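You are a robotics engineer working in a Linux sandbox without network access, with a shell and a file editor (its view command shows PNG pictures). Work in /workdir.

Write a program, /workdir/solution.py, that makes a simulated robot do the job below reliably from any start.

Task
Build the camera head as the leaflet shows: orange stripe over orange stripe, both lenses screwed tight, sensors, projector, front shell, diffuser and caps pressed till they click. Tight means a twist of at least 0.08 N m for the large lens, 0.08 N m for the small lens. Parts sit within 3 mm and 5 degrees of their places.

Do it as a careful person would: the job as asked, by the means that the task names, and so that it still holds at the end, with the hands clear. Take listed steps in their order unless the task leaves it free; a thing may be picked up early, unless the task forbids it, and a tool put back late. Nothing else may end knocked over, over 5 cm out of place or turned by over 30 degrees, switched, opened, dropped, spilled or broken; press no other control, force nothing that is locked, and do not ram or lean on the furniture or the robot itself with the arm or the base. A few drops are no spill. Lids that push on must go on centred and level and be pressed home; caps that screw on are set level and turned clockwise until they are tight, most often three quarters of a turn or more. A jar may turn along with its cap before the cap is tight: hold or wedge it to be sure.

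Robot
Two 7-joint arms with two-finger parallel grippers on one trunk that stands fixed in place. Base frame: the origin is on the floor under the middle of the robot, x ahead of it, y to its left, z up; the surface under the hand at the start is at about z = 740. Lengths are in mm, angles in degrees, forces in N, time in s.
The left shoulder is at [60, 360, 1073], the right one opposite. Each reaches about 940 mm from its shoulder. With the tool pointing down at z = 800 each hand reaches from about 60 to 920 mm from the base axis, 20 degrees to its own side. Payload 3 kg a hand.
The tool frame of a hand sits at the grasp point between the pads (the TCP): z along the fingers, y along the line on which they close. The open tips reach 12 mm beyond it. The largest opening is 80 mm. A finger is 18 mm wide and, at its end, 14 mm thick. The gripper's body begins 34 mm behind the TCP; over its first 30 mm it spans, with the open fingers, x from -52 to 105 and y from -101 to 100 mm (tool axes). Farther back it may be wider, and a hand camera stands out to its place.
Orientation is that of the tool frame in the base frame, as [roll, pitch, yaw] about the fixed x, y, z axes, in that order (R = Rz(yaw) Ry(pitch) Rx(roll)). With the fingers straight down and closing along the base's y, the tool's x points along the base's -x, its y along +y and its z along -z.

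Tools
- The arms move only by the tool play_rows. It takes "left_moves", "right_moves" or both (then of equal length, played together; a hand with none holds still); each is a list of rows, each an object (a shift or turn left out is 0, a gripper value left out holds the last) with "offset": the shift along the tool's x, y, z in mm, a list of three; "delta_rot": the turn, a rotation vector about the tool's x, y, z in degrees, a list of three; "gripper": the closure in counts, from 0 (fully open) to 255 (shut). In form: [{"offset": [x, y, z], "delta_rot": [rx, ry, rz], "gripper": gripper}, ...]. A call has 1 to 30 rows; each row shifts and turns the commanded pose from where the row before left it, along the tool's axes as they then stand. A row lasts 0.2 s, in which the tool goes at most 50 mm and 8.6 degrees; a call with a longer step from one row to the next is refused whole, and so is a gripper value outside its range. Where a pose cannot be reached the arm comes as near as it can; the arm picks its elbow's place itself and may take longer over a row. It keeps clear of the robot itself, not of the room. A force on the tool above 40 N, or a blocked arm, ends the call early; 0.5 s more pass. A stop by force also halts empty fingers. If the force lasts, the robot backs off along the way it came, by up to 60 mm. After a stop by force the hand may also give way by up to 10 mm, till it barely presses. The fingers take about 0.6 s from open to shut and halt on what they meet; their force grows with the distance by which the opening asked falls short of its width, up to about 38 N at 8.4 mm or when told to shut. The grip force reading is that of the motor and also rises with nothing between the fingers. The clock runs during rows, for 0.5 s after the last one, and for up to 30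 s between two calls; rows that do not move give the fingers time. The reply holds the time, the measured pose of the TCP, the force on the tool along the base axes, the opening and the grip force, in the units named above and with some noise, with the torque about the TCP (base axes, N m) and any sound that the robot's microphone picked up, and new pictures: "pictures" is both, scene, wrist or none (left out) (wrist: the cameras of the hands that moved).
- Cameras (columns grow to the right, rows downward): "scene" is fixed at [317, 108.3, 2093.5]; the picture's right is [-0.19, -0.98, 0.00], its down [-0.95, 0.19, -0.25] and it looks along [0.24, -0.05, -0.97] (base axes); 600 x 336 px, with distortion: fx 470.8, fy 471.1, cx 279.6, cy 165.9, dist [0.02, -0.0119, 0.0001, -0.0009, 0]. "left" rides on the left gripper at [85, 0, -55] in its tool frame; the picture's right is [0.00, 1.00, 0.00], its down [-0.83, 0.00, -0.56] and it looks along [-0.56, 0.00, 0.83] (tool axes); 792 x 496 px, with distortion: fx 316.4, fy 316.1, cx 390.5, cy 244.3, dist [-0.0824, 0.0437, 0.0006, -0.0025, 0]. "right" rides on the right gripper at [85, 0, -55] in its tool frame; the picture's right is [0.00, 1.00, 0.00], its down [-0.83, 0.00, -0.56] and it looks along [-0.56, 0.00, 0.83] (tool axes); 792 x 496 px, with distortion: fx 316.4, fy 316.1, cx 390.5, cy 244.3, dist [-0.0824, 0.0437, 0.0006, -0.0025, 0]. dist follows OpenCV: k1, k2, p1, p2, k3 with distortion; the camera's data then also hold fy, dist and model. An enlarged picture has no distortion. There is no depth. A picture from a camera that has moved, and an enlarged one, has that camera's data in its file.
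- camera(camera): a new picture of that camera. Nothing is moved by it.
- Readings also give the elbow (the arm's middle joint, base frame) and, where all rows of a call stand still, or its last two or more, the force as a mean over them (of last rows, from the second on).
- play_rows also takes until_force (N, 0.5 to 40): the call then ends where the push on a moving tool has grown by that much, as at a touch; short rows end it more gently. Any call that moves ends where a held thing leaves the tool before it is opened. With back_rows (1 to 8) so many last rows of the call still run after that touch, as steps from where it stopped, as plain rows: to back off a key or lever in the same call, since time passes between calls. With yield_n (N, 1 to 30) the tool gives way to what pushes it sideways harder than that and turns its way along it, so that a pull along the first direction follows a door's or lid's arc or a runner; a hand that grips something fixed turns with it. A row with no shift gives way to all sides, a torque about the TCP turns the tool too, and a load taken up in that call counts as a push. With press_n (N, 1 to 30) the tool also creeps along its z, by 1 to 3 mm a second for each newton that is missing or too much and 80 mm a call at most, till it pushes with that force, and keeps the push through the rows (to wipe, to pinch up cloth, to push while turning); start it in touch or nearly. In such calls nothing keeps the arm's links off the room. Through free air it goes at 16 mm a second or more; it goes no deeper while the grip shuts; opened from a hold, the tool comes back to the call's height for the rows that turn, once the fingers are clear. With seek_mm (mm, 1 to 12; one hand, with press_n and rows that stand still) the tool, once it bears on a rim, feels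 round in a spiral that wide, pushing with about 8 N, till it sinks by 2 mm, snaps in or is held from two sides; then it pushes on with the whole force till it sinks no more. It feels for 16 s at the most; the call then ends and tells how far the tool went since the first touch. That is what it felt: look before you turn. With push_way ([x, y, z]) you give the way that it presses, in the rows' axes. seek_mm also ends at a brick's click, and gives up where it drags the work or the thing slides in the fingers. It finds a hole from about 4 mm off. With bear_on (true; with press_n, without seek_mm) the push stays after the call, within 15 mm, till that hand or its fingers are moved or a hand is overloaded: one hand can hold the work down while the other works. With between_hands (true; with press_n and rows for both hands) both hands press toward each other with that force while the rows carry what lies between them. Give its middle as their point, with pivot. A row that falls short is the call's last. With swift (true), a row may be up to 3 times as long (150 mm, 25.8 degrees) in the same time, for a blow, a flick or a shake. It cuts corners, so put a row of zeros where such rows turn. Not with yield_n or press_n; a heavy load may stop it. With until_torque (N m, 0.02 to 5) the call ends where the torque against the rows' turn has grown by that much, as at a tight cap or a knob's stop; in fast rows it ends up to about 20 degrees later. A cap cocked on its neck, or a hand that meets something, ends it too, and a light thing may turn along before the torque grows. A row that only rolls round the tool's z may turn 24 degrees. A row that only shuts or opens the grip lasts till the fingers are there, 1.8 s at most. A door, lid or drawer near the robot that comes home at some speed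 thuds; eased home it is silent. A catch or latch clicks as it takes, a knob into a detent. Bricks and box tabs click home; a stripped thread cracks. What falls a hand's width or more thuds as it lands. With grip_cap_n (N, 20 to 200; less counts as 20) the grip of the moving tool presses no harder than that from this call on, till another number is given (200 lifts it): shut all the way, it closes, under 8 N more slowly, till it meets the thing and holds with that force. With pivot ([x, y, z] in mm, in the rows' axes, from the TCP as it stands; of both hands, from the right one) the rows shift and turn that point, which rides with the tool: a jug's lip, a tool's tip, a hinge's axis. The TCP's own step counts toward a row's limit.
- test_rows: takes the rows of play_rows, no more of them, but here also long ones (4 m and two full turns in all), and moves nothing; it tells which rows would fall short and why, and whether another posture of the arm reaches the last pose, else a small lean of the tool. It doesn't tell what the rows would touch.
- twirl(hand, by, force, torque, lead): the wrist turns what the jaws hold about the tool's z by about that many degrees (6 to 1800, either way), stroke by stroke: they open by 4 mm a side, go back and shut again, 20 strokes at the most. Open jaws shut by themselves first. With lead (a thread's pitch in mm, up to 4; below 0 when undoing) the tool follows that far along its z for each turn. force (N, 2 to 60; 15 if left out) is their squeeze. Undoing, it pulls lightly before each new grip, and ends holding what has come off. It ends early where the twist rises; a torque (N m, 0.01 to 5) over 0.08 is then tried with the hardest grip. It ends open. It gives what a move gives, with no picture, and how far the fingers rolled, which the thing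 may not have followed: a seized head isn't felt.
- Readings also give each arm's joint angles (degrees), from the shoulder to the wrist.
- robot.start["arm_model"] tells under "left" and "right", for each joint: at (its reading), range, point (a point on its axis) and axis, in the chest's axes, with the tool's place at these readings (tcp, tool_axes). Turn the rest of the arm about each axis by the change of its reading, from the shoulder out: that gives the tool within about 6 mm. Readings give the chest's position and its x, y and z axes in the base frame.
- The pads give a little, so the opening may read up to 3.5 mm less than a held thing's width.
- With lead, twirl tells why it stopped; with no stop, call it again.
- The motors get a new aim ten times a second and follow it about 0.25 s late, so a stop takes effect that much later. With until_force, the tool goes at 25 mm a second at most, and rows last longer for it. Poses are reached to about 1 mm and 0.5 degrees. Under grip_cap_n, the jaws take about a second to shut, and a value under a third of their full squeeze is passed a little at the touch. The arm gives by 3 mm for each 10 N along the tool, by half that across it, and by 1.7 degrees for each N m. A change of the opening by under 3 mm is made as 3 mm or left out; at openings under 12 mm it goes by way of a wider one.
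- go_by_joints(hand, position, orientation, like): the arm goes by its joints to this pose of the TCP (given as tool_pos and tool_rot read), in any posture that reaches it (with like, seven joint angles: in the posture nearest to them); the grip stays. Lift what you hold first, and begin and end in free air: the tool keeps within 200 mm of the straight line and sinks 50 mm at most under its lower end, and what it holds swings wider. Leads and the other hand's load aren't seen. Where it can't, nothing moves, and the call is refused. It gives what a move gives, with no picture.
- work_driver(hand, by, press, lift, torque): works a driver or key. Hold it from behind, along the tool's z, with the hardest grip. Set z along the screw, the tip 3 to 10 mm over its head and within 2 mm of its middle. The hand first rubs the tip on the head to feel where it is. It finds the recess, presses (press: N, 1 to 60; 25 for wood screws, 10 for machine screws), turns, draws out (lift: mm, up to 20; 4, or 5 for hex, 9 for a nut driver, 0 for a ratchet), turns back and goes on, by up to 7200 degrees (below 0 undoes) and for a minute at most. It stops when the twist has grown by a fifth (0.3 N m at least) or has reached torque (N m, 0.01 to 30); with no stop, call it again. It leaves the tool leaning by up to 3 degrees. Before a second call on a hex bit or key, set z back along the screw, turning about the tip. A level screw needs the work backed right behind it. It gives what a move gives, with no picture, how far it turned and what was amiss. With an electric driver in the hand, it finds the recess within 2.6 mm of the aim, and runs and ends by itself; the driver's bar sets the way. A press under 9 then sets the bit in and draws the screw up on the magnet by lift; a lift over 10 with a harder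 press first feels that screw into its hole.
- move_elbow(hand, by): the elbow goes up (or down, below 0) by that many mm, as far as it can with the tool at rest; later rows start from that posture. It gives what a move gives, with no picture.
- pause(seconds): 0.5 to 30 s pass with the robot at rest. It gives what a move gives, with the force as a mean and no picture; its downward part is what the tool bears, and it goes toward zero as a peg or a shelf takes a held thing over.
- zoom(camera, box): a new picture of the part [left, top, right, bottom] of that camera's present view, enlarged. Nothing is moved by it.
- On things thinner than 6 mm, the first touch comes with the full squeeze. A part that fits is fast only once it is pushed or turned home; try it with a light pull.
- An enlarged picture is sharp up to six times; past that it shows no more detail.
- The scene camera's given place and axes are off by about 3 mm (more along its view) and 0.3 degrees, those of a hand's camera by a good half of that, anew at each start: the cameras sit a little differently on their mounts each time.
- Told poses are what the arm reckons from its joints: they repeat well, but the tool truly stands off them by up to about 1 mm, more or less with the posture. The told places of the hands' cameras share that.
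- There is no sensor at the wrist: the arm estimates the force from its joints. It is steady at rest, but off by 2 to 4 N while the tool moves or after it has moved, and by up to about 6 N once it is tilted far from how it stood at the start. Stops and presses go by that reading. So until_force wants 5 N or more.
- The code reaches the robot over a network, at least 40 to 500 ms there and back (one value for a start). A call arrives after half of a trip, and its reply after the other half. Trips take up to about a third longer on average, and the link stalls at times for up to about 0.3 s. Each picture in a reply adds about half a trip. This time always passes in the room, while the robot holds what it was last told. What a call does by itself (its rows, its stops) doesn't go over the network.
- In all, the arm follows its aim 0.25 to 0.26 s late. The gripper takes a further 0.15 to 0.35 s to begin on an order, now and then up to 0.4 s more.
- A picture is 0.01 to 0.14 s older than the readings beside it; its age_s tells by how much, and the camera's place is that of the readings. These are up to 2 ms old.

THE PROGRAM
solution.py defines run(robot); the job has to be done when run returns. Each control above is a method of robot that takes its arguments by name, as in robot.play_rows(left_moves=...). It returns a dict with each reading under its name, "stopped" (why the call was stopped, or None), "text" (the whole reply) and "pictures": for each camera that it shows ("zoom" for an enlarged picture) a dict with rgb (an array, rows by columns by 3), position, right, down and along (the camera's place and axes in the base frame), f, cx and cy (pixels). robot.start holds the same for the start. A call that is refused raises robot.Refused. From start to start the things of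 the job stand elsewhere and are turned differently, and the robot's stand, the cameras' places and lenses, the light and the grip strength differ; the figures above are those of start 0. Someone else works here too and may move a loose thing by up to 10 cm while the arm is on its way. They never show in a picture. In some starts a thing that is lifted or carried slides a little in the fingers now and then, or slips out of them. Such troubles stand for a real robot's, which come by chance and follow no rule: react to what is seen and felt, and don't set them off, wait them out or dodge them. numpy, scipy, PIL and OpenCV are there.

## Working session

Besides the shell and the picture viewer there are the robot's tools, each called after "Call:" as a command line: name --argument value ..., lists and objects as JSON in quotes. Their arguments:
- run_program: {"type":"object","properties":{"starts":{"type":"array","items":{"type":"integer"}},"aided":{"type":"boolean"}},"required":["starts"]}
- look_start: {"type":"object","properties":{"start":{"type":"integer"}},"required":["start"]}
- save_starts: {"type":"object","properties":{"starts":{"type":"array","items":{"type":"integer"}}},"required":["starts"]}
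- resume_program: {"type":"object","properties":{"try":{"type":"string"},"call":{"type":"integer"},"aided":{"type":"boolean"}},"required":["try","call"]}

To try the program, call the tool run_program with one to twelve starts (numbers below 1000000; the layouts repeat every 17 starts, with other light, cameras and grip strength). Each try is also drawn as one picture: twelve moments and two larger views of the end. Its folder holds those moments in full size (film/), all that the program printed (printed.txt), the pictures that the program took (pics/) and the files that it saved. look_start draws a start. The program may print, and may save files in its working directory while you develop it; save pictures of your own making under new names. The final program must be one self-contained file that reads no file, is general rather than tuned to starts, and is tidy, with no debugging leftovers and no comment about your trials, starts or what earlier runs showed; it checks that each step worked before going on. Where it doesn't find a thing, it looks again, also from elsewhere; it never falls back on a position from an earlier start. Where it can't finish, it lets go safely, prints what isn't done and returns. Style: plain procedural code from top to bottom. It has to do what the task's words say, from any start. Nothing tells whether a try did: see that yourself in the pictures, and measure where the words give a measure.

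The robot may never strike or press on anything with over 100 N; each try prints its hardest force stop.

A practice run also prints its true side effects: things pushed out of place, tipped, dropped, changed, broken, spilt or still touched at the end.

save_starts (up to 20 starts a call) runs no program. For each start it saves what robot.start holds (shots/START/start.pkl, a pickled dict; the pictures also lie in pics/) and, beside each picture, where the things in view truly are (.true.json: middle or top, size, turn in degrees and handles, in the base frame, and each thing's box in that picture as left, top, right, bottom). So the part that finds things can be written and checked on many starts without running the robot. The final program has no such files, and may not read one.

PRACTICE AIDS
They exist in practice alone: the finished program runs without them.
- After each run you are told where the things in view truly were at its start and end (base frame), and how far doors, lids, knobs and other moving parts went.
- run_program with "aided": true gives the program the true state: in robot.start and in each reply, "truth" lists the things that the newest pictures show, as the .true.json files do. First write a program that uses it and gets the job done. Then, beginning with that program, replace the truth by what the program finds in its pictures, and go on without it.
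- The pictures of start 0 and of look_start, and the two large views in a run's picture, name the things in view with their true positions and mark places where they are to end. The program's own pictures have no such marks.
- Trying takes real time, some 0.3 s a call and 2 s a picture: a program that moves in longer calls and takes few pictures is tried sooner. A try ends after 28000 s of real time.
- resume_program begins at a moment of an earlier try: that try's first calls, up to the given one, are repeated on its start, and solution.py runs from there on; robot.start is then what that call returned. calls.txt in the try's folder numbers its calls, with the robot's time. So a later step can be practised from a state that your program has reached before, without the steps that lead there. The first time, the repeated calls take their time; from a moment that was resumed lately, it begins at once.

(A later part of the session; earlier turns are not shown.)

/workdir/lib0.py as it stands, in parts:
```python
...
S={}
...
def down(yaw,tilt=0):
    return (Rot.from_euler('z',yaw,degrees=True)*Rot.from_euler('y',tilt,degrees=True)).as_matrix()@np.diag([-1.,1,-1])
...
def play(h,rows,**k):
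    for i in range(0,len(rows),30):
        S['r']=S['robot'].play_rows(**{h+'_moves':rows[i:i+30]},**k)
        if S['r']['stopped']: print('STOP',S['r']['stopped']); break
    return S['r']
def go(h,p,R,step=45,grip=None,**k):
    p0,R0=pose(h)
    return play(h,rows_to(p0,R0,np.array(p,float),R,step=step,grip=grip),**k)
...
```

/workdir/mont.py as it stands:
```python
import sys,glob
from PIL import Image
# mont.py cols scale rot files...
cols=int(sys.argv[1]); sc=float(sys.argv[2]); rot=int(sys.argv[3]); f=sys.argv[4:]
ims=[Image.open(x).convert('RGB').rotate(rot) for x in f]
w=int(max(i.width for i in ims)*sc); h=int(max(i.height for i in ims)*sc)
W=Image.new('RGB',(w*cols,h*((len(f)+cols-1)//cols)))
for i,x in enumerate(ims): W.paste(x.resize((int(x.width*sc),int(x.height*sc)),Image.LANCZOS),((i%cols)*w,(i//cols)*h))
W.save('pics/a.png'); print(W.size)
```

View /workdir/pics/b.png

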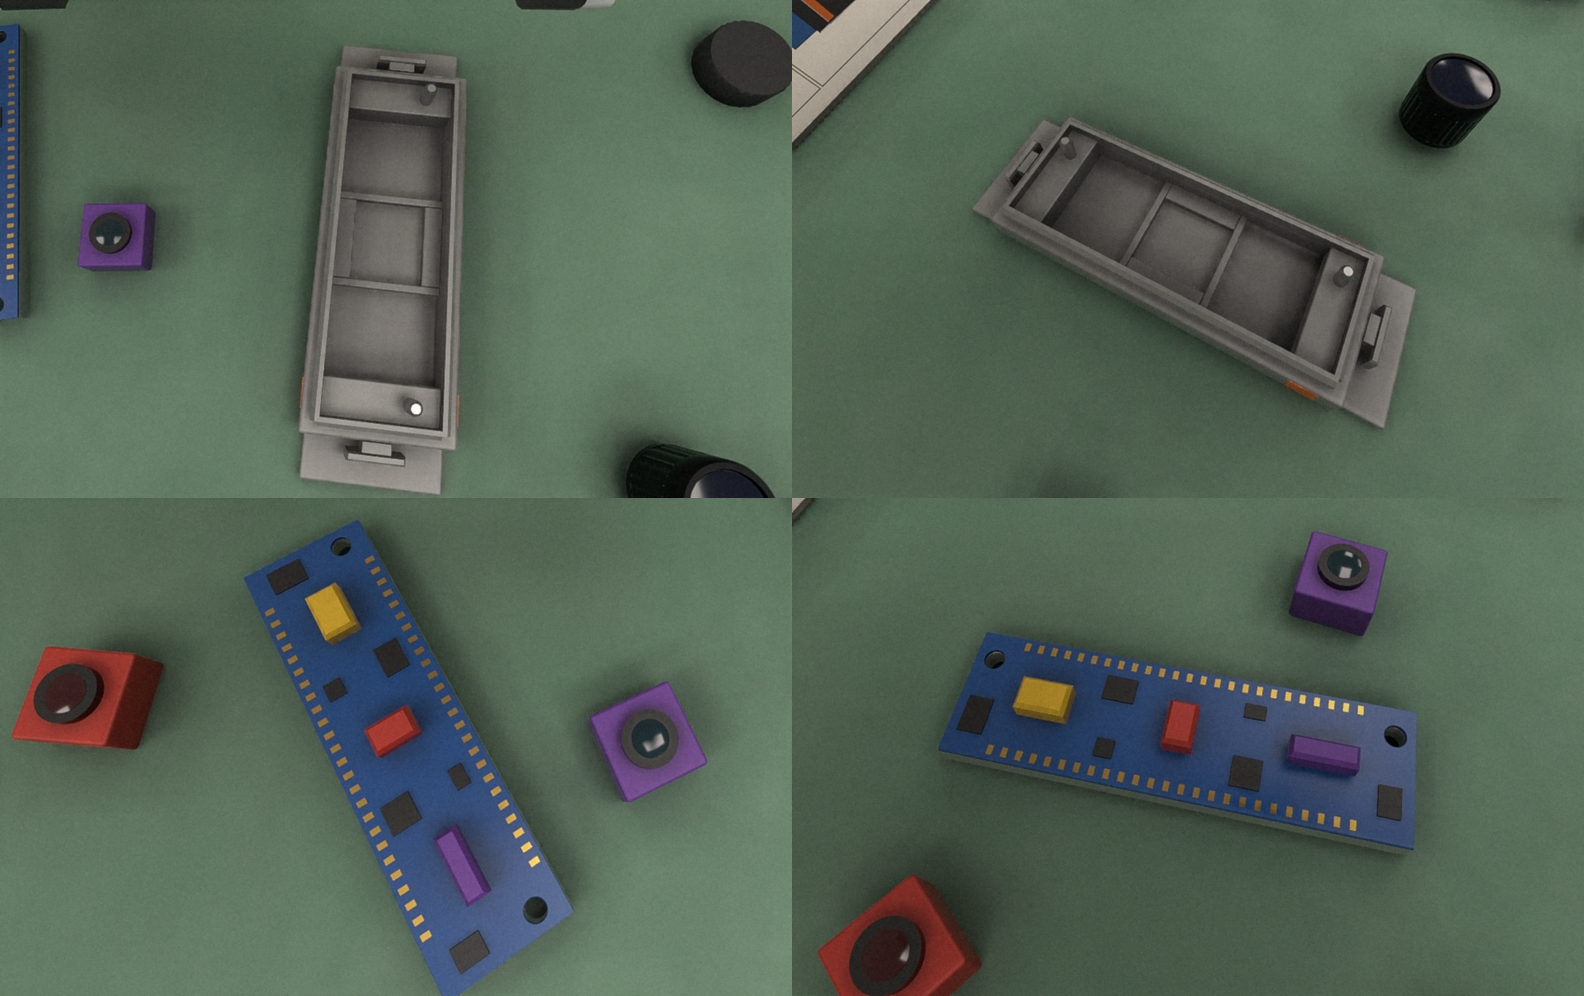

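View /workdir/pics/a.png

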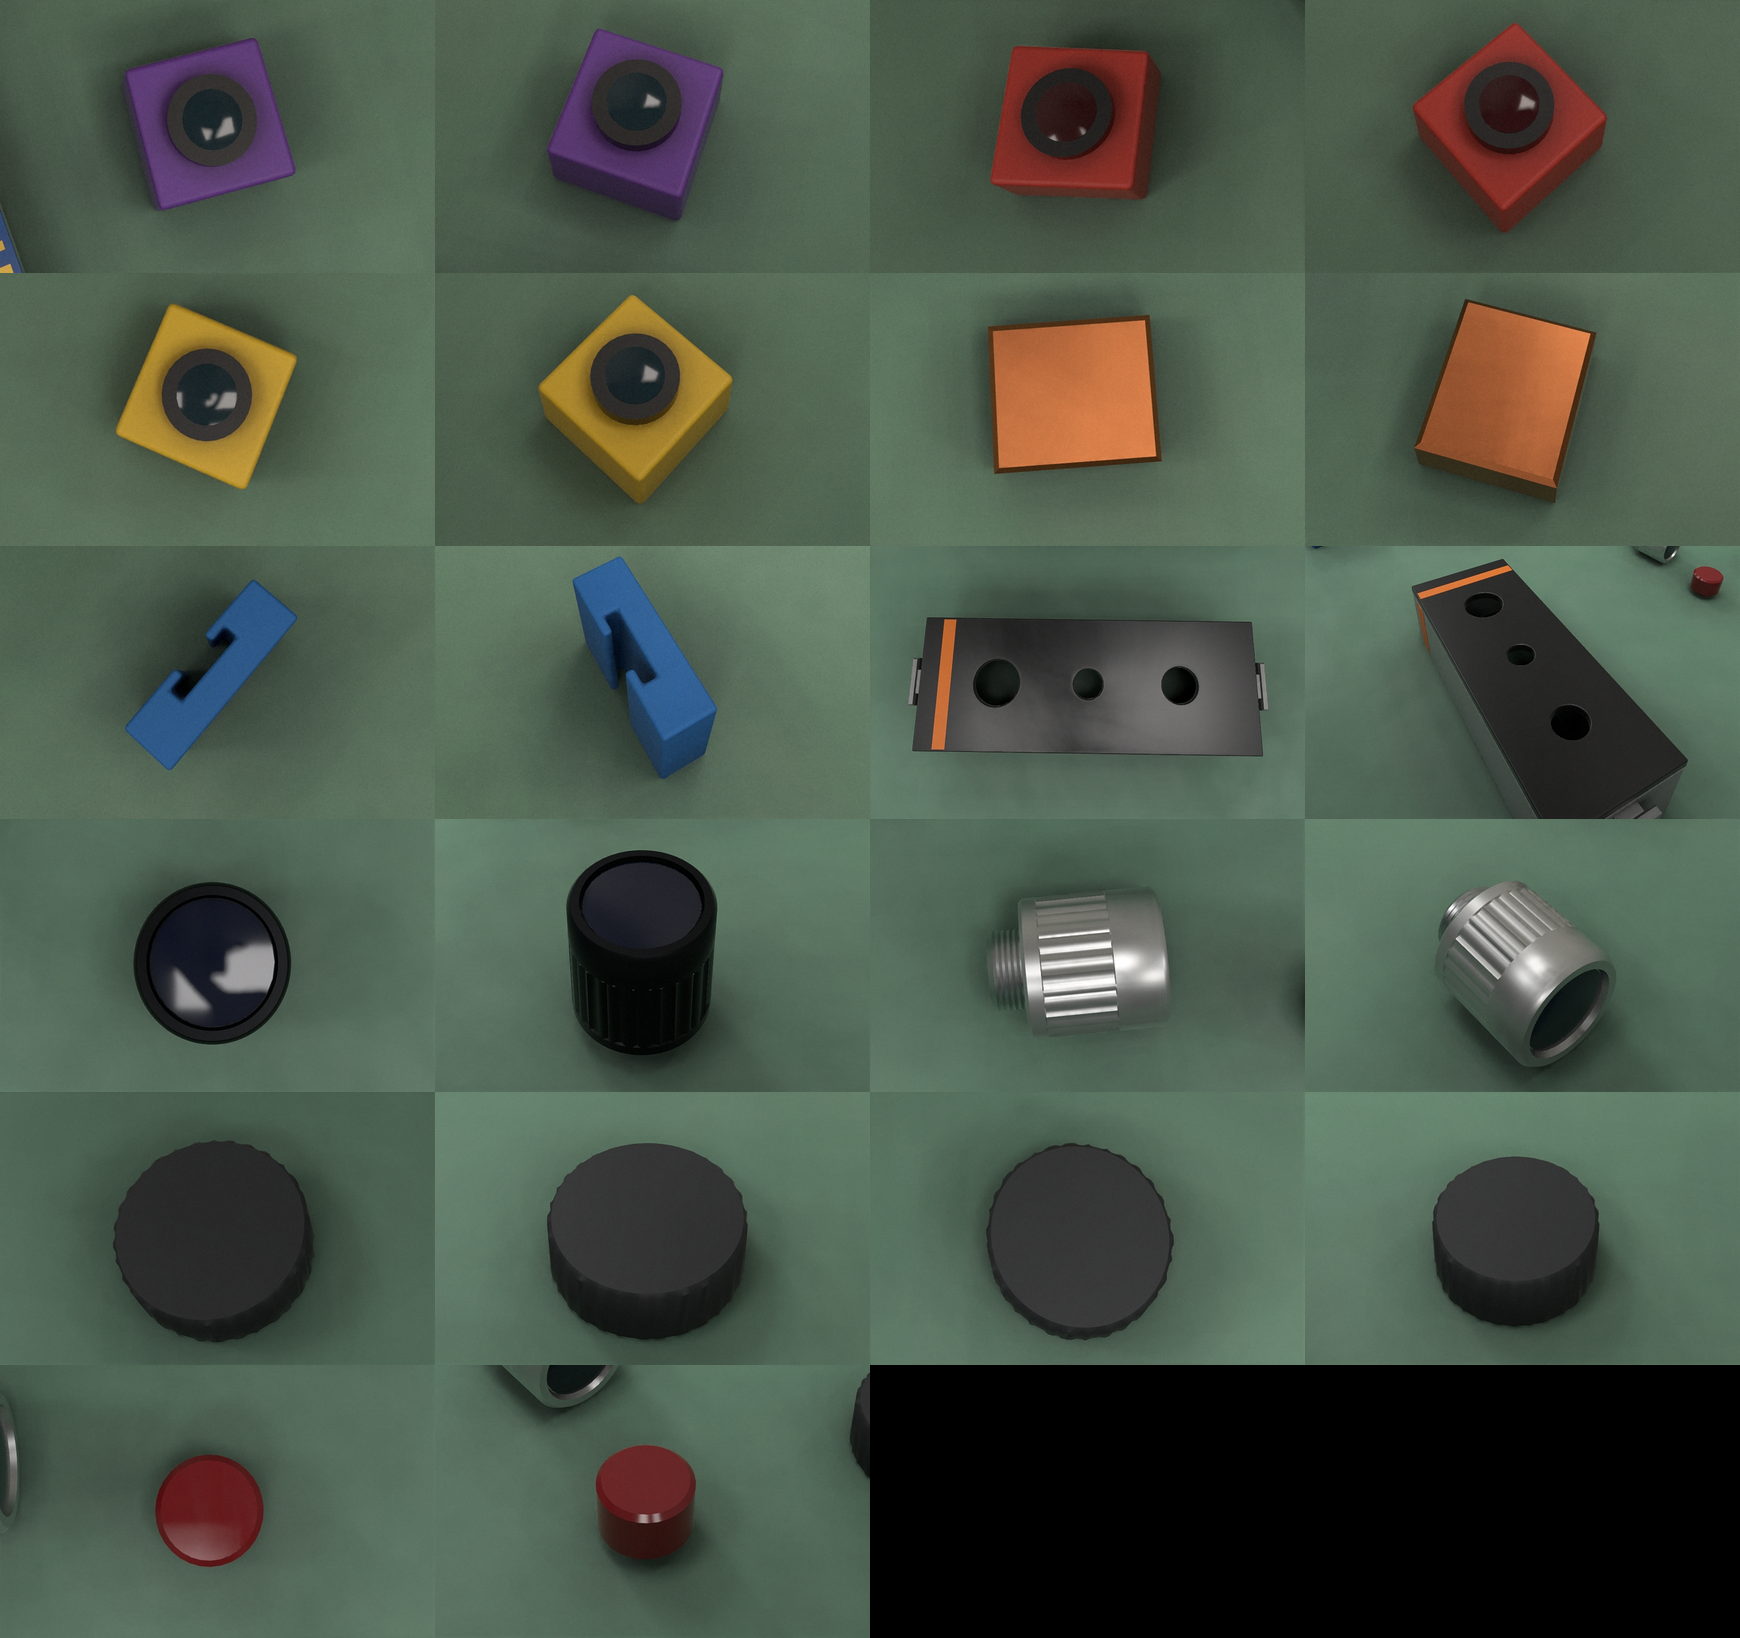

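```bash
cd /workdir; cat lib0.py > solution.py; cat >> solution.py <<'E'
def st(h,tag=''):
    r=S['r']; print(tag,r['clock'],r[h+'_tool_pos'],r[h+'_tool_rot'],'F',r[h+'_force'],'gap',r[h+'_finger_gap'],r[h+'_grip_force'],r['stopped'])
def run(robot):
    S['robot']=robot; S['r']=robot.start
    h='left'
    go(h,[520,330,800],down(0)); st(h,'go')
    for i in range(2): play(h,[{}]); st(h,'zero')
    for i in range(4): play(h,[{'offset':[0.3,0,0]}]); st(h,'+.3')
    for i in range(4): play(h,[{'offset':[-0.3,0.3,0]}]); st(h,'-.3,+.3')
    for i in range(3): play(h,[{'offset':[0,0,0.5],'delta_rot':[0,0,.3]}]); st(h,'z')
    for i in range(3): go(h,[520,330,800],down(0)); st(h,'go')
    for g in [64,128,192,230,255]: play(h,[{'gripper':g}]); st(h,g)
    go(h,[520,330,758],down(0)); st(h,'go')
    r=play(h,[{'offset':[0,0,1]}]*14,until_force=6); st(h,'touch'); print(r['text'])
    play(h,[{}]*3); st(h,'zero')
    r=play(h,[{}]*10,press_n=15); st(h,'press'); print(r['text'])
    play(h,[{}]*3); st(h,'zero')
    go(h,[520,330,800],down(0)); st(h,'go')
    print(robot.test_rows(left_moves=[{'offset':[-400,0,0]}]))
    print(robot.test_rows(left_moves=[{'offset':[-100,0,0]}]))
    go(h,[520,150,950],down(0),grip=100)
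    r=go('right',[520,-80,1000],down(90,-56),pictures='wrist'); st('right')
    robot.zoom(camera='right',box=[200,0,600,250])
E
```

```text
(no output)
```

Call:
run_program --starts '[0]' --aided true

```text
start 0: the program ran to its end; ended at 36 s after 33 calls; force stops 0; side effects: none; picture: runs/005_start0/film.png
truly, at the start (base frame, mm): camera back shell middle [718.0, 29.0, 753.0], turned -7.0 degrees; copper heat block middle [474.0, -2.0, 746.0], turned 94.0 degrees; circuit board middle [750.0, 194.0, 747.0], turned 8.0 degrees; end bumper middle [541.0, -41.0, 762.0], turned 106.0 degrees; end bumper middle [564.0, 168.0, 762.0], turned -131.0 degrees; depth sensor middle [720.0, 133.0, 749.0], turned -90.0 degrees; dot projector middle [791.0, 265.0, 749.0], turned 62.0 degrees; colour sensor middle [661.0, 256.0, 749.0], turned 67.0 degrees; camera front shell middle [584.0, -250.0, 758.0], turned -91.0 degrees; large lens middle [632.0, -64.0, 758.0], turned -105.0 degrees; large lens cap middle [795.0, -126.0, 746.0], turned -75.0 degrees; small lens middle [734.0, -182.0, 752.0], turned 104.0 degrees; small lens cap middle [791.0, -242.0, 746.0], turned 155.0 degrees; projector diffuser middle [731.0, -232.0, 747.0], turned -118.0 degrees
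truly, at the end (base frame, mm): camera back shell middle [718.0, 29.0, 753.0], turned -7.0 degrees; copper heat block middle [474.0, -2.0, 746.0], turned 94.0 degrees; circuit board middle [750.0, 194.0, 747.0], turned 8.0 degrees; end bumper middle [541.0, -41.0, 762.0], turned 106.0 degrees; end bumper middle [564.0, 168.0, 762.0], turned -131.0 degrees; depth sensor middle [720.0, 133.0, 749.0], turned -90.0 degrees; dot projector middle [791.0, 265.0, 749.0], turned 62.0 degrees; colour sensor middle [661.0, 256.0, 749.0], turned 67.0 degrees; camera front shell middle [584.0, -250.0, 758.0], turned -91.0 degrees; large lens middle [632.0, -64.0, 758.0], turned -105.0 degrees; large lens cap middle [795.0, -126.0, 746.0], turned -75.0 degrees; small lens middle [734.0, -182.0, 752.0], turned 104.0 degrees; small lens cap middle [791.0, -242.0, 746.0], turned 155.0 degrees; projector diffuser middle [731.0, -232.0, 747.0], turned -118.0 degrees
cap', 'centre': [791.0, -242.0, 746.0], 'size': [30.0, 30.0, 12.0], 'yaw': 155.0, 'tilt': 0, 'foot_top_z': [740.0, 752.0]}, {'name': 'projector diffuser', 'centre': [731.0, -232.0, 747.0], 'size': [18.0, 18.0, 15.0], 'yaw': -118.0, 'tilt': 0, 'foot_top_z': [740.0, 755.0]}], 'pictures': {}}
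{'stopped': None, 'text': 'every row is in reach', 'every row is in reach': '', 'truth': [{'name': 'camera back shell', 'centre': [718.0, 29.0, 753.0], 'size': [172.0, 54.0, 27.0], 'yaw': -7.0, 'tilt': 0, 'foot_top_z': [740.0, 767.0]}, {'name': 'copper heat block', 'centre': [474.0, -2.0, 746.0], 'size': [30.0, 26.0, 12.0], 'yaw': 94.0, 'tilt': 0, 'foot_top_z': [740.0, 752.0]}, {'name': 'circuit board', 'centre': [750.0, 194.0, 747.0], 'size': [125.0, 36.0, 15.0], 'yaw': 8.0, 'tilt': 0, 'foot_top_z': [740.0, 755.0]}, {'name': 'end bumper', 'centre': [541.0, -41.0, 762.0], 'size': [16.0, 50.0, 44.0], 'yaw': 106.0, 'tilt': 0, 'foot_top_z': [740.0, 784.0]}, {'name': 'end bumper', 'centre': [564.0, 168.0, 762.0], 'size': [16.0, 50.0, 44.0], 'yaw': -131.0, 'tilt': 0, 'foot_top_z': [740.0, 784.0]}, {'name': 'depth sensor', 'centre': [720.0, 133.0, 749.0], 'size': [24.0, 24.0, 18.0], 'yaw': -90.0, 'tilt': 0, 'foot_top_z': [740.0, 758.0]}, {'name': 'dot projector', 'centre': [791.0, 265.0, 749.0], 'size': [24.0, 24.0, 18.0], 'yaw': 62.0, 'tilt': 0, 'foot_top_z': [740.0, 758.0]}, {'name': 'colour sensor', 'centre': [661.0, 256.0, 749.0], 'size': [24.0, 24.0, 18.0], 'yaw': 67.0, 'tilt': 0, 'foot_top_z': [740.0, 758.0]}, {'name': 'camera front shell', 'centre': [584.0, -250.0, 758.0], 'size': [153.0, 54.0, 36.0], 'yaw': -91.0, 'tilt': 0, 'foot_top_z': [740.0, 776.0]}, {'name': 'large lens', 'centre': [632.0, -64.0, 758.0], 'size': [30.0, 30.0, 36.0], 'yaw': -105.0, 'tilt': 0, 'foot_top_z': [740.0, 776.0]}, {'name': 'large lens cap', 'centre': [795.0, -126.0, 746.0], 'size': [36.0, 36.0, 12.0], 'yaw': -75.0, 'tilt': 0, 'foot_top_z': [740.0, 752.0]}, {'name': 'small lens', 'centre': [734.0, -182.0, 752.0], 'size': [24.0, 24.0, 30.0], 'yaw': 104.0, 'tilt': 90, 'foot_top_z': [740.0, 764.0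]}, {'name': 'small lens cap', 'centre': [791.0, -242.0, 746.0], 'size': [30.0, 30.0, 12.0], 'yaw': 155.0, 'tilt': 0, 'foot_top_z': [740.0, 752.0]}, {'name': 'projector diffuser', 'centre': [731.0, -232.0, 747.0], 'size': [18.0, 18.0, 15.0], 'yaw': -118.0, 'tilt': 0, 'foot_top_z': [740.0, 755.0]}], 'pictures': {}}
 36.0 [520.2, -79.7, 1000.6] [-179.8, 56.2, -89.8] F [1.7, -0.2, -2.0] gap 80.0 0.0 None
```

Call:
save_starts --starts '[17,34,18,19]'

```text
shots/17: start.pkl, pics/000_scene.true.json, pics/000_right.true.json, pics/000_left.true.json
shots/34: start.pkl, pics/000_scene.true.json, pics/000_right.true.json, pics/000_left.true.json
shots/18: start.pkl, pics/000_scene.true.json, pics/000_right.true.json, pics/000_left.true.json
shots/19: start.pkl, pics/000_scene.true.json, pics/000_right.true.json, pics/000_left.true.json
```

```bash
cd /workdir; cut -c1-400 runs/005_start0/printed.txt | grep -v -E "^(right|chest|left_elbow|left_joint)"; python3 -c "
import json,pickle
for s in [0,17,34,1,18]:
    t=json.load(open(f'shots/{s}/pics/000_scene.true.json'))['things']
    d=pickle.load(open(f'shots/{s}/start.pkl','rb'))
    p=d['pictures']['left']
    print(s,[(x['centre'],x['yaw']) for x in t[:3]],d['left_tool_pos'],d['pictures']['scene']['position'],p['f'],p['cx'],p['cy'],p['dist'],p['rgb'].shape,p['position'],p['along'])
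"; f=(runs/005_start0/pics/*.png); python3 mont.py 2 1 180 ${f[@]:3:2}
```

```text
go 1.8 [520.3, 330.1, 800.1] [-180.0, -0.1, -179.9] F [-0.3, -2.6, 1.8] gap 80.0 0.1 None
zero 2.6 [520.2, 330.4, 799.7] [-180.0, -0.1, -179.9] F [-0.4, -2.0, 1.3] gap 80.0 0.2 None
zero 3.5 [520.2, 330.3, 799.7] [-180.0, -0.1, -179.9] F [-0.5, -2.0, 1.3] gap 80.0 0.0 None
+.3 4.3 [520.2, 330.3, 799.7] [-180.0, -0.1, -179.9] F [-0.4, -2.0, 1.3] gap 80.0 0.1 None
+.3 5.2 [520.2, 330.3, 799.7] [-180.0, -0.1, -179.9] F [-0.4, -2.0, 1.3] gap 80.0 0.1 None
+.3 6.0 [519.3, 330.4, 800.0] [-180.0, -0.1, -179.9] F [-0.3, -1.1, 1.1] gap 80.0 0.1 None
+.3 6.8 [519.2, 330.3, 799.9] [-180.0, -0.1, -179.9] F [-0.3, -1.2, 1.1] gap 80.0 0.0 None
-.3,+.3 7.7 [519.3, 330.3, 799.9] [-180.0, -0.1, -179.9] F [-0.3, -1.1, 1.1] gap 80.0 0.1 None
-.3,+.3 8.5 [519.3, 330.3, 799.9] [-180.0, -0.1, -179.9] F [-0.2, -1.2, 1.1] gap 80.0 0.1 None
-.3,+.3 9.3 [519.8, 331.1, 799.8] [-180.0, -0.1, -179.9] F [0.5, -0.5, 0.2] gap 80.0 0.2 None
-.3,+.3 10.2 [519.9, 330.7, 800.0] [-180.0, -0.1, -179.9] F [0.8, -0.4, 0.7] gap 80.0 0.0 None
z 11.0 [520.1, 331.2, 799.6] [180.0, -0.1, 179.6] F [0.7, -1.3, 1.8] gap 80.0 0.0 None
z 11.8 [519.8, 331.3, 798.6] [180.0, -0.1, 179.6] F [-2.0, -2.1, 0.4] gap 80.0 0.0 None
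z 12.7 [519.9, 331.3, 798.6] [-180.0, -0.1, 179.1] F [-1.0, -1.2, 1.5] gap 80.0 0.1 None
go 13.5 [520.5, 330.2, 799.6] [180.0, -0.1, 180.0] F [1.1, -0.6, 1.0] gap 80.0 0.1 None
go 14.3 [519.1, 330.5, 800.0] [-179.9, 0.4, 180.0] F [1.6, 0.4, 0.7] gap 80.0 0.0 None
go 15.2 [520.2, 329.2, 799.9] [180.0, -0.1, 180.0] F [0.0, -0.5, 2.0] gap 80.0 0.0 None
64 16.2 [520.1, 329.2, 799.9] [180.0, -0.1, 180.0] F [0.0, -0.5, 2.0] gap 60.0 0.0 None
128 17.4 [520.1, 329.2, 799.9] [180.0, -0.1, 180.0] F [0.0, -0.4, 2.0] gap 40.0 0.1 None
192 18.6 [520.1, 329.2, 799.9] [180.0, -0.1, 180.0] F [0.0, -0.4, 2.0] gap 20.0 0.0 None
230 19.9 [520.1, 329.2, 799.9] [180.0, -0.1, 180.0] F [0.0, -0.4, 2.0] gap 8.0 0.0 None
255 21.1 [520.1, 329.2, 799.9] [180.0, -0.1, 180.0] F [0.0, -0.5, 2.1] gap 0.0 29.7 None
go 21.9 [520.6, 330.4, 758.4] [180.0, -0.1, 180.0] F [0.3, -1.1, 1.9] gap 0.0 29.3 None
STOP stopped in row 10 (left hand): the force on the tool changed by as much as was asked; the commanded pose now lies on the row's line, as far along as the tool got
touch 24.6 [520.4, 330.7, 751.9] [180.0, -0.1, 180.0] F [2.8, -0.3, 2.0] gap 0.0 29.6 stopped in row 10 (left hand): the force on the tool changed by as much as was asked; the commanded pose now lies on the row's line, as far along as the tool got
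clock: 24.6
left_tool_pos: [520.4, 330.7, 751.9]
left_tool_rot: [180.0, -0.1, 180.0]
left_force: [2.8, -0.3, 2.0]
left_moment: [0.01, 0.19, 0.09]
left_finger_gap: 0.0
left_grip_force: 29.6
left joints allow a turn about the tool's z of: [260.0, -160.0]
stopped in row 10 (left hand): the force on the tool changed by as much as was asked; the commanded pose now lies on the row's line, as far along as the tool got
zero 25.8 [520.4, 330.7, 751.9] [180.0, -0.1, 180.0] F [3.0, -0.4, 1.8] gap 0.0 29.3 None
press 28.4 [520.4, 330.7, 751.9] [180.0, -0.1, 180.0] F [-1.4, 0.0, 14.9] gap 0.0 29.5 None
clock: 28.4
left_tool_pos: [520.4, 330.7, 751.9]
left_tool_rot: [180.0, -0.1, 180.0]
left_force: [-1.4, 0.0, 14.9]
left_mean force: [-1.25, 0.08, 14.33]
left_moment: [-0.01, 0.27, 0.07]
left_finger_gap: 0.0
left_grip_force: 29.5
left joints allow a turn about the tool's z of: [260.0, -160.0]
zero 29.7 [520.4, 330.7, 751.9] [180.0, -0.1, 180.0] F [-1.5, 0.2, 14.8] gap 0.0 29.6 None
go 30.7 [519.9, 329.5, 795.0] [180.0, 0.0, 180.0] F [1.0, -0.3, 1.0] gap 0.0 29.5 None
{'stopped': None, 'text': 'left hand would fall short: row 1 (row 1: the arm is stretched; short by 57.0 mm and 0.0 degrees; no clear posture reaches the last pose from here)', 'left hand would fall short': 'row 1 (row 1: the arm is stretched; short by 57.0 mm and 0.0 degrees; no clear posture reaches the last pose from here)', 'truth': [{'name': 'camera back shell', 'centre': [718.0, 29.0, 753.0]
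{'stopped': None, 'text': 'every row is in reach', 'every row is in reach': '', 'truth': [{'name': 'camera back shell', 'centre': [718.0, 29.0, 753.0], 'size': [172.0, 54.0, 27.0], 'yaw': -7.0, 'tilt': 0, 'foot_top_z': [740.0, 767.0]}, {'name': 'copper heat block', 'centre': [474.0, -2.0, 746.0], 'size': [30.0, 26.0, 12.0], 'yaw': 94.0, 'tilt': 0, 'foot_top_z': [740.0, 752.0]}, {'name': 'circuit b
 36.0 [520.2, -79.7, 1000.6] [-179.8, 56.2, -89.8] F [1.7, -0.2, -2.0] gap 80.0 0.0 None
0 [([718.0, 29.0, 753.0], -7.0), ([474.0, -2.0, 746.0], 94.0), ([750.0, 194.0, 747.0], 8.0)] [551.0, 268.4, 1017.8] [ 317.   108.3 2093.5] 316.4 390.5 244.3 [-0.0824  0.0437  0.0006 -0.0025  0.    ] (496, 792, 3) [ 466.5  267.4 1073.7] [ 5.615e-01 -4.000e-04 -8.275e-01]
17 [([718.0, 29.0, 753.0], -6.0), ([474.0, -1.0, 746.0], 94.0), ([750.0, 194.0, 747.0], 8.0)] [499.9, 182.8, 981.6] [ 425.3  683.4 1385.3] 316.4 390.5 244.3 [-0.0824  0.0437  0.0006 -0.0025  0.    ] (496, 792, 3) [ 415.9  182.4 1037.6] [ 5.626e-01 -3.000e-04 -8.267e-01]
34 [([718.0, 29.0, 753.0], -7.0), ([474.0, -2.0, 746.0], 94.0), ([750.0, 194.0, 747.0], 8.0)] [520.8, 197.4, 1077.7] [  76.5 -575.8 1327.8] 316.4 390.5 244.3 [-0.0824  0.0437  0.0006 -0.0025  0.    ] (496, 792, 3) [ 435.6  196.2 1133.7] [ 5.617e-01 -1.000e-04 -8.273e-01]
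1 [([610.0, 49.0, 753.0], 5.0), ([649.0, 180.0, 746.0], 25.0), ([426.0, 288.0, 747.0], -111.0)] [453.7, 278.4, 1076.7] [-156.1 1161.3 1800.7] 316.4 390.5 244.3 [-0.0824  0.0437  0.0006 -0.0025  0.    ] (496, 792, 3) [ 368.   278.8 1132.4] [ 5.635e-01  4.000e-04 -8.261e-01]
18 [([610.0, 49.0, 753.0], 5.0), ([649.0, 180.0, 746.0], 25.0), ([426.0, 288.0, 747.0], -111.0)] [568.7, 268.4, 986.9] [ 306.1  -23.8 1711.1] 316.4 390.5 244.3 [-0.0824  0.0437  0.0006 -0.0025  0.    ] (496, 792, 3) [ 482.9  269.5 1042.8] [ 0.562  -0.0015 -0.8272]
(1584, 498)
```

View /workdir/pics/a.png

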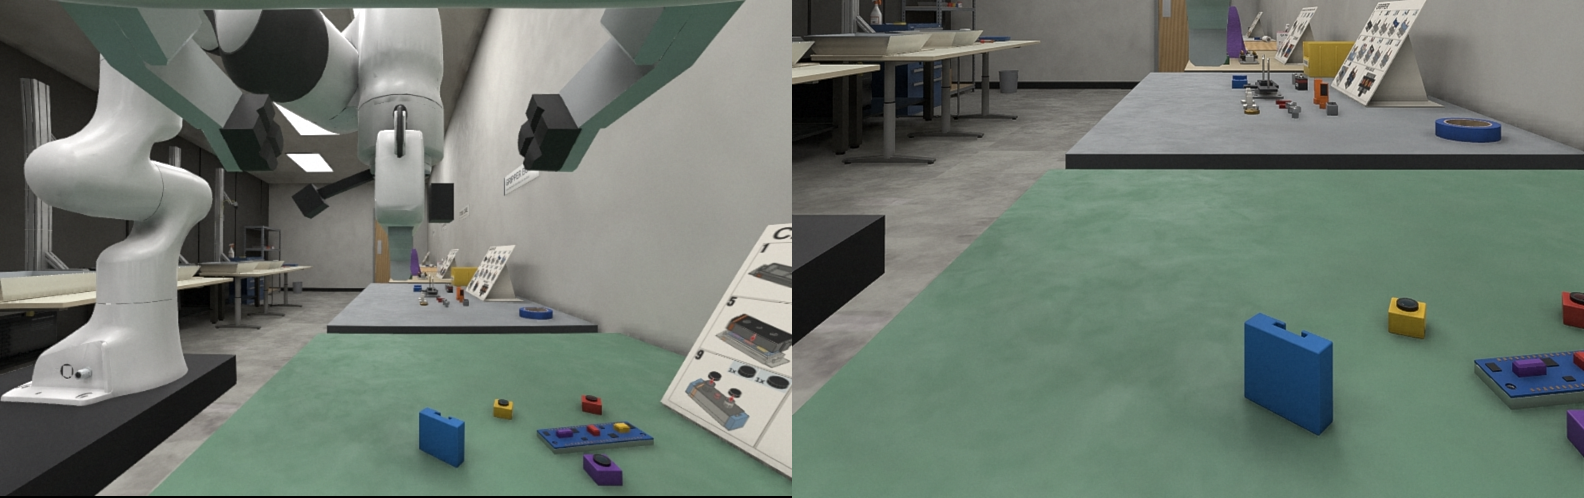

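```bash
cd /workdir; cat > lib0.py <<'E'
import numpy as np, cv2, pickle
from scipy.spatial.transform import Rotation as Rot
S={}
def init(robot):
    S['robot']=robot; S['r']=robot.start
    S['cmd']={h:pose(h) for h in ('left','right')}
def st(h,tag=''):
    r=S['r']; print(tag,r['clock'],r[h+'_tool_pos'],r[h+'_tool_rot'],'F',r[h+'_force'],'M',r[h+'_moment'],'gap',r[h+'_finger_gap'],r[h+'_grip_force'],(r['stopped'] or '')[:60],[l for l in r['text'].split('\n') if ':' not in l or 'sound' in l or 'hear' in l])
def pose(h):
    r=S['r']
    return np.array(r[h+'_tool_pos'],float), Rot.from_euler('xyz',r[h+'_tool_rot'],degrees=True).as_matrix()
def down(yaw,tilt=0):
    return (Rot.from_euler('z',yaw,degrees=True)*Rot.from_euler('y',tilt,degrees=True)).as_matrix()@np.diag([-1.,1,-1])
def rows_to(p0,R0,p1,R1,step=45,astep=8,grip=None):
    rv=Rot.from_matrix(R0.T@R1).as_rotvec()
    n=int(max(1,np.ceil(np.linalg.norm(p1-p0)/step),np.ceil(np.degrees(np.linalg.norm(rv))/astep)))
    out=[]
    for i in range(n):
        R=R0@Rot.from_rotvec(rv*i/n).as_matrix()
        row={'offset':(R.T@(p1-p0)/n).tolist(),'delta_rot':np.degrees(rv/n).tolist()}
        if grip is not None: row['gripper']=grip
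        out.append(row)
    return out
def play(h,rows,**k):
    for i in range(0,len(rows),30):
        S['r']=S['robot'].play_rows(**{h+'_moves':rows[i:i+30]},**k)
        if S['r']['stopped']: break
    return S['r']
def go(h,p,R,step=45,grip=None,**k):
    p0,R0=S['cmd'][h]
    p=np.array(p,float)
    r=play(h,rows_to(p0,R0,p,R,step=step,grip=grip),**k)
    pm,Rm=pose(h)
    S['cmd'][h]=(p,R)
    if r['stopped'] or np.linalg.norm(pm-p)>3: S['cmd'][h]=(pm,Rm); print('resync',h,p,pm,(r['stopped'] or '')[:80])
    return r
def cnt(w): return int(np.clip(round(255*(1-w/80)),0,255))
def grip(h,w,**k): return play(h,[{'gripper':cnt(w)}],**k)
def proj(pic,P):
    d=np.atleast_2d(P)-pic['position']
    x=d@pic['right']/(d@pic['along']); y=d@pic['down']/(d@pic['along'])
    if 'dist' in pic:
        k1,k2,p1,p2,k3=pic['dist']; r2=x*x+y*y; g=1+k1*r2+k2*r2*r2+k3*r2**3
        x,y=x*g+2*p1*x*y+p2*(r2+2*x*x), y*g+p1*(r2+2*y*y)+2*p2*x*y
    return np.stack([pic['f']*x+pic['cx'],pic.get('fy',pic['f'])*y+pic['cy']],1)
def campic(h):
    p,R=pose(h); d=dict(S['robot'].start['pictures'].get(h) or dict(f=316.4,cx=390.5,cy=244.3))
    d.update(position=p+R@[85,0,-55],right=R@[0,1,0],down=R@[-.827,0,-.562],along=R@[-.562,0,.827]); return d
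def zoom_at(h,P,half,tag=None):
    pic=campic(h)
    u,v=proj(pic,np.array(P,float))[0]
    w=max(half*pic['f']/((np.array(P)-pic['position'])@pic['along']),40)
    box=[u-w*1.6,v-w,u+w*1.6,v+w]
    box=[int(max(0,box[0])),int(max(0,box[1])),int(min(792,box[2])),int(min(496,box[3]))]
    z=S['robot'].zoom(camera=h,box=box)['pictures']['zoom']
    if tag:
        S['n']=S.get('n',0)+1
        pickle.dump(dict(pic=z,tool=pose(h),hand=h,tag=tag,other=pose('left' if h=='right' else 'right')),open(f"v_{S['n']:03d}_{tag}.pkl",'wb'))
    return z
def view(h,P,yaw,tilt,dist,half,tag=None):
    R=down(yaw,tilt)
    cam=np.array(P)-R@np.array([-.34,0,.94])*dist
    p=cam-R@np.array([85,0,-55.])
    go(h,p,R)
    zoom_at(h,P,half,tag)
def truth():
    T={}
    for t in S['robot'].start['truth']: T.setdefault(t['name'],[]).append(t)
    return T
E
cat lib0.py > solution.py; cat >> solution.py <<'E'
def wrap(a,m): return (a+m/2)%m-m/2
def show(h,t,yaw,z,w,half):
    o='left' if h=='right' else 'right'; s=1 if h=='left' else -1
    c=np.array(t['centre']); R=down(yaw)
    go(h,[c[0],c[1],860],R,grip=cnt(w+16)); go(h,[c[0],c[1],z],R,step=25); grip(h,0); st(h,t['name'])
    zoom_at(h,[c[0],c[1],z-4],half,'held')
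    go(h,[c[0],c[1],860],R)
    go(h,[520,s*90,1000],down(-s*90,-45))
    go(o,[520,-s*30,1000],down(s*90,-56)) 
    p,_=pose(h); zoom_at(o,p,half,'under')
    go(o,[520,-s*250,1000],down(s*90,-56)) 
    go(h,[c[0],c[1],860],R); go(h,[c[0],c[1],z+.3],R,step=25); grip(h,w+12); go(h,[c[0],c[1],860],R)
def run(robot):
    init(robot); T=truth()
    t=T['camera back shell'][0]
    go('right',[520,-350,1000],down(0))
    for yaw,tilt in [(-97,20),(-97,-15),(-140,-15),(-50,-15),(-7,-15),(30,-10)]:
        view('left',t['centre'],yaw,tilt,170,62,'back')
    go('right',[520,-250,1000],down(90,-56))
    for n,w,half,z in [('depth sensor',24,25,753),('dot projector',24,25,753),('colour sensor',24,25,753),('circuit board',36,60,753)]:
        t=T[n][0]; show('left',t,wrap(t['yaw'],180),z,w,half)
    go('left',[520,250,1000],down(-90,-56))
    for n,w,half,z in [('camera front shell',54,75,765),('large lens',30,30,765),('large lens cap',36,28,753),('projector diffuser',18,22,753)]:
        t=T[n][0]; show('right',t,wrap(t['yaw'],180) if w==54 else 0,z,w,half)
E
```

```text
(no output)
```

Call:
run_program --starts '[17]' --aided true

```text
start 17: the program ran to its end; ended at 206 s after 119 calls; force stops 0; side effects: none; picture: runs/007_start17/film.png
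truly, at the start (base frame, mm): camera back shell middle [718.0, 29.0, 753.0], turned -6.0 degrees; copper heat block middle [474.0, -1.0, 746.0], turned 94.0 degrees; circuit board middle [750.0, 194.0, 747.0], turned 8.0 degrees; end bumper middle [541.0, -40.0, 762.0], turned 106.0 degrees; end bumper middle [564.0, 168.0, 762.0], turned -131.0 degrees; depth sensor middle [720.0, 133.0, 749.0], turned -90.0 degrees; dot projector middle [791.0, 266.0, 749.0], turned 62.0 degrees; colour sensor middle [661.0, 256.0, 749.0], turned 67.0 degrees; camera front shell middle [584.0, -250.0, 758.0], turned -91.0 degrees; large lens middle [632.0, -63.0, 758.0], turned -105.0 degrees; large lens cap middle [795.0, -126.0, 746.0], turned -75.0 degrees; small lens middle [734.0, -181.0, 752.0], turned 104.0 degrees; small lens cap middle [791.0, -242.0, 746.0], turned 155.0 degrees; projector diffuser middle [731.0, -232.0, 747.0], turned -118.0 degrees
truly, at the end (base frame, mm): camera back shell middle [718.0, 29.0, 753.0], turned -6.0 degrees; copper heat block middle [474.0, -1.0, 746.0], turned 94.0 degrees; circuit board middle [749.0, 195.0, 747.0], turned 8.0 degrees; end bumper middle [541.0, -40.0, 762.0], turned 106.0 degrees; end bumper middle [564.0, 168.0, 762.0], turned -131.0 degrees; depth sensor middle [720.0, 135.0, 749.0], turned -91.0 degrees; dot projector middle [791.0, 266.0, 749.0], turned 63.0 degrees; colour sensor middle [662.0, 256.0, 749.0], turned 67.0 degrees; camera front shell middle [585.0, -251.0, 758.0], turned -91.0 degrees; large lens middle [632.0, -63.0, 758.0], turned -105.0 degrees; large lens cap middle [795.0, -125.0, 746.0], turned -75.0 degrees; small lens middle [734.0, -181.0, 752.0], turned 104.0 degrees; small lens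 cap middle [791.0, -242.0, 746.0], turned 155.0 degrees; projector diffuser middle [731.0, -232.0, 747.0], turned -118.0 degrees; leaflet middle [994.0, 68.0, 873.0], turned -91.0 degrees; notebook middle [998.0, -540.0, 746.0], turned -96.0 degrees
depth sensor 27.2 [719.6, 133.3, 752.2] [-179.9, -0.1, 89.9] F [0.8, -0.7, 0.2] M [0.07, -0.02, -0.05] gap 23.4 35.3  []
dot projector 48.3 [791.2, 265.9, 753.1] [-180.0, 0.1, -118.2] F [0.7, -0.9, 0.4] M [0.08, -0.08, 0.0] gap 23.5 35.0  []
colour sensor 74.0 [660.9, 256.5, 753.4] [179.9, 0.1, -113.2] F [0.7, -0.7, 0.5] M [0.05, 0.04, -0.1] gap 23.5 35.1  []
circuit board 100.1 [750.3, 194.9, 753.6] [180.0, 0.1, -172.2] F [-0.8, 1.4, -0.3] M [-0.04, -0.09, -0.18] gap 35.6 35.0  []
camera front shell 127.8 [584.1, -249.5, 764.6] [-179.9, 0.0, -90.8] F [1.0, -0.7, -0.7] M [0.37, 0.29, 0.17] gap 53.8 34.9  []
large lens 146.9 [632.4, -63.3, 764.2] [180.0, 0.0, -179.9] F [1.9, -0.2, -0.2] M [0.28, 0.29, 0.23] gap 29.3 35.4  []
large lens cap 168.2 [795.0, -125.5, 753.1] [180.0, 0.0, 180.0] F [-0.2, -0.6, -0.1] M [0.32, 0.08, 0.11] gap 34.7 35.4  []
projector diffuser 189.1 [731.6, -231.7, 753.1] [180.0, 0.2, -179.9] F [1.4, -0.4, 0.1] M [0.23, 0.07, 0.11] gap 16.7 35.2  []
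```

```bash
cd /workdir; ls runs/007_start17 | tr '\n' ' '; f=(runs/007_start17/pics/*zoom.png); python3 mont.py 4 0.55 180 ${f[@]:6:22}
```

```text
calls.txt film film.png pics printed.txt solution.py v_001_back.pkl v_002_back.pkl v_003_back.pkl v_004_back.pkl v_005_back.pkl v_006_back.pkl v_007_held.pkl v_008_under.pkl v_009_held.pkl v_010_under.pkl v_011_held.pkl v_012_under.pkl v_013_held.pkl v_014_under.pkl v_015_held.pkl v_016_under.pkl v_017_held.pkl v_018_under.pkl v_019_held.pkl v_020_under.pkl v_021_held.pkl v_022_under.pkl (1740, 1092)
```

View /workdir/pics/a.png

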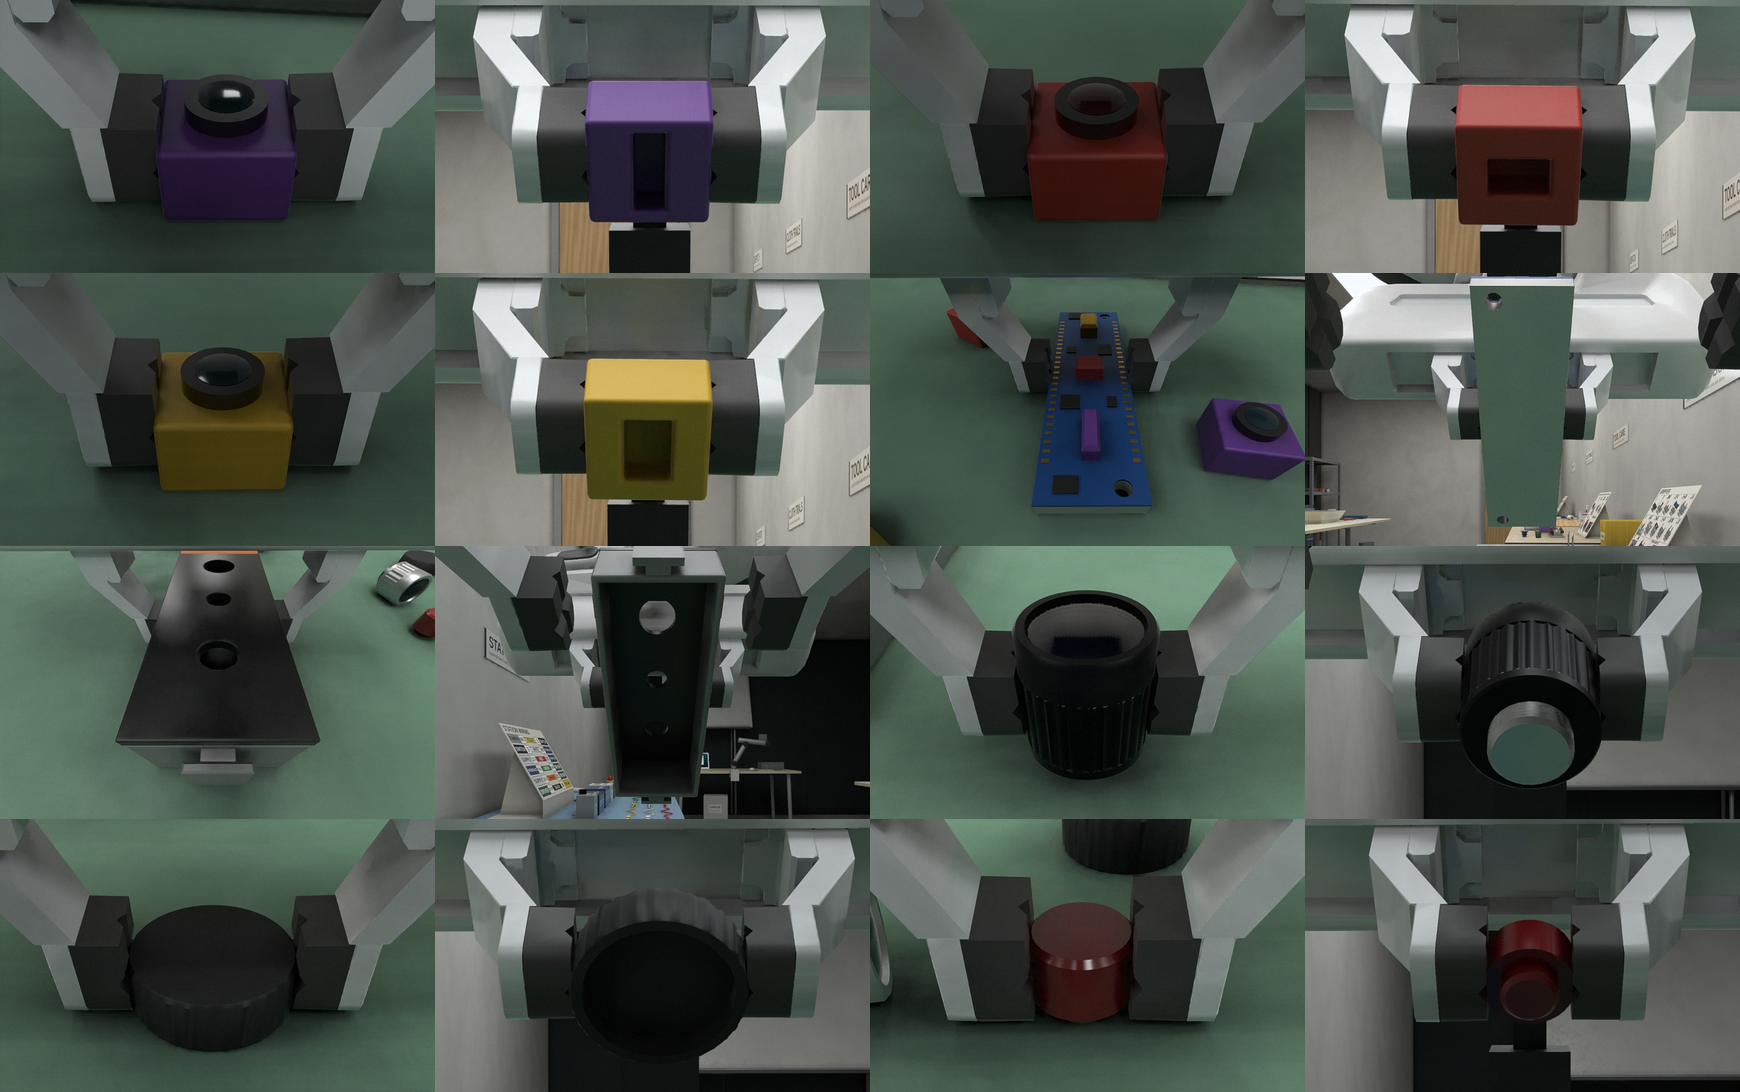

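```bash
cd /workdir; f=(runs/007_start17/pics/*zoom.png); python3 mont.py 2 1 180 ${f[@]:0:6}
```

```text
(1584, 1494)
```

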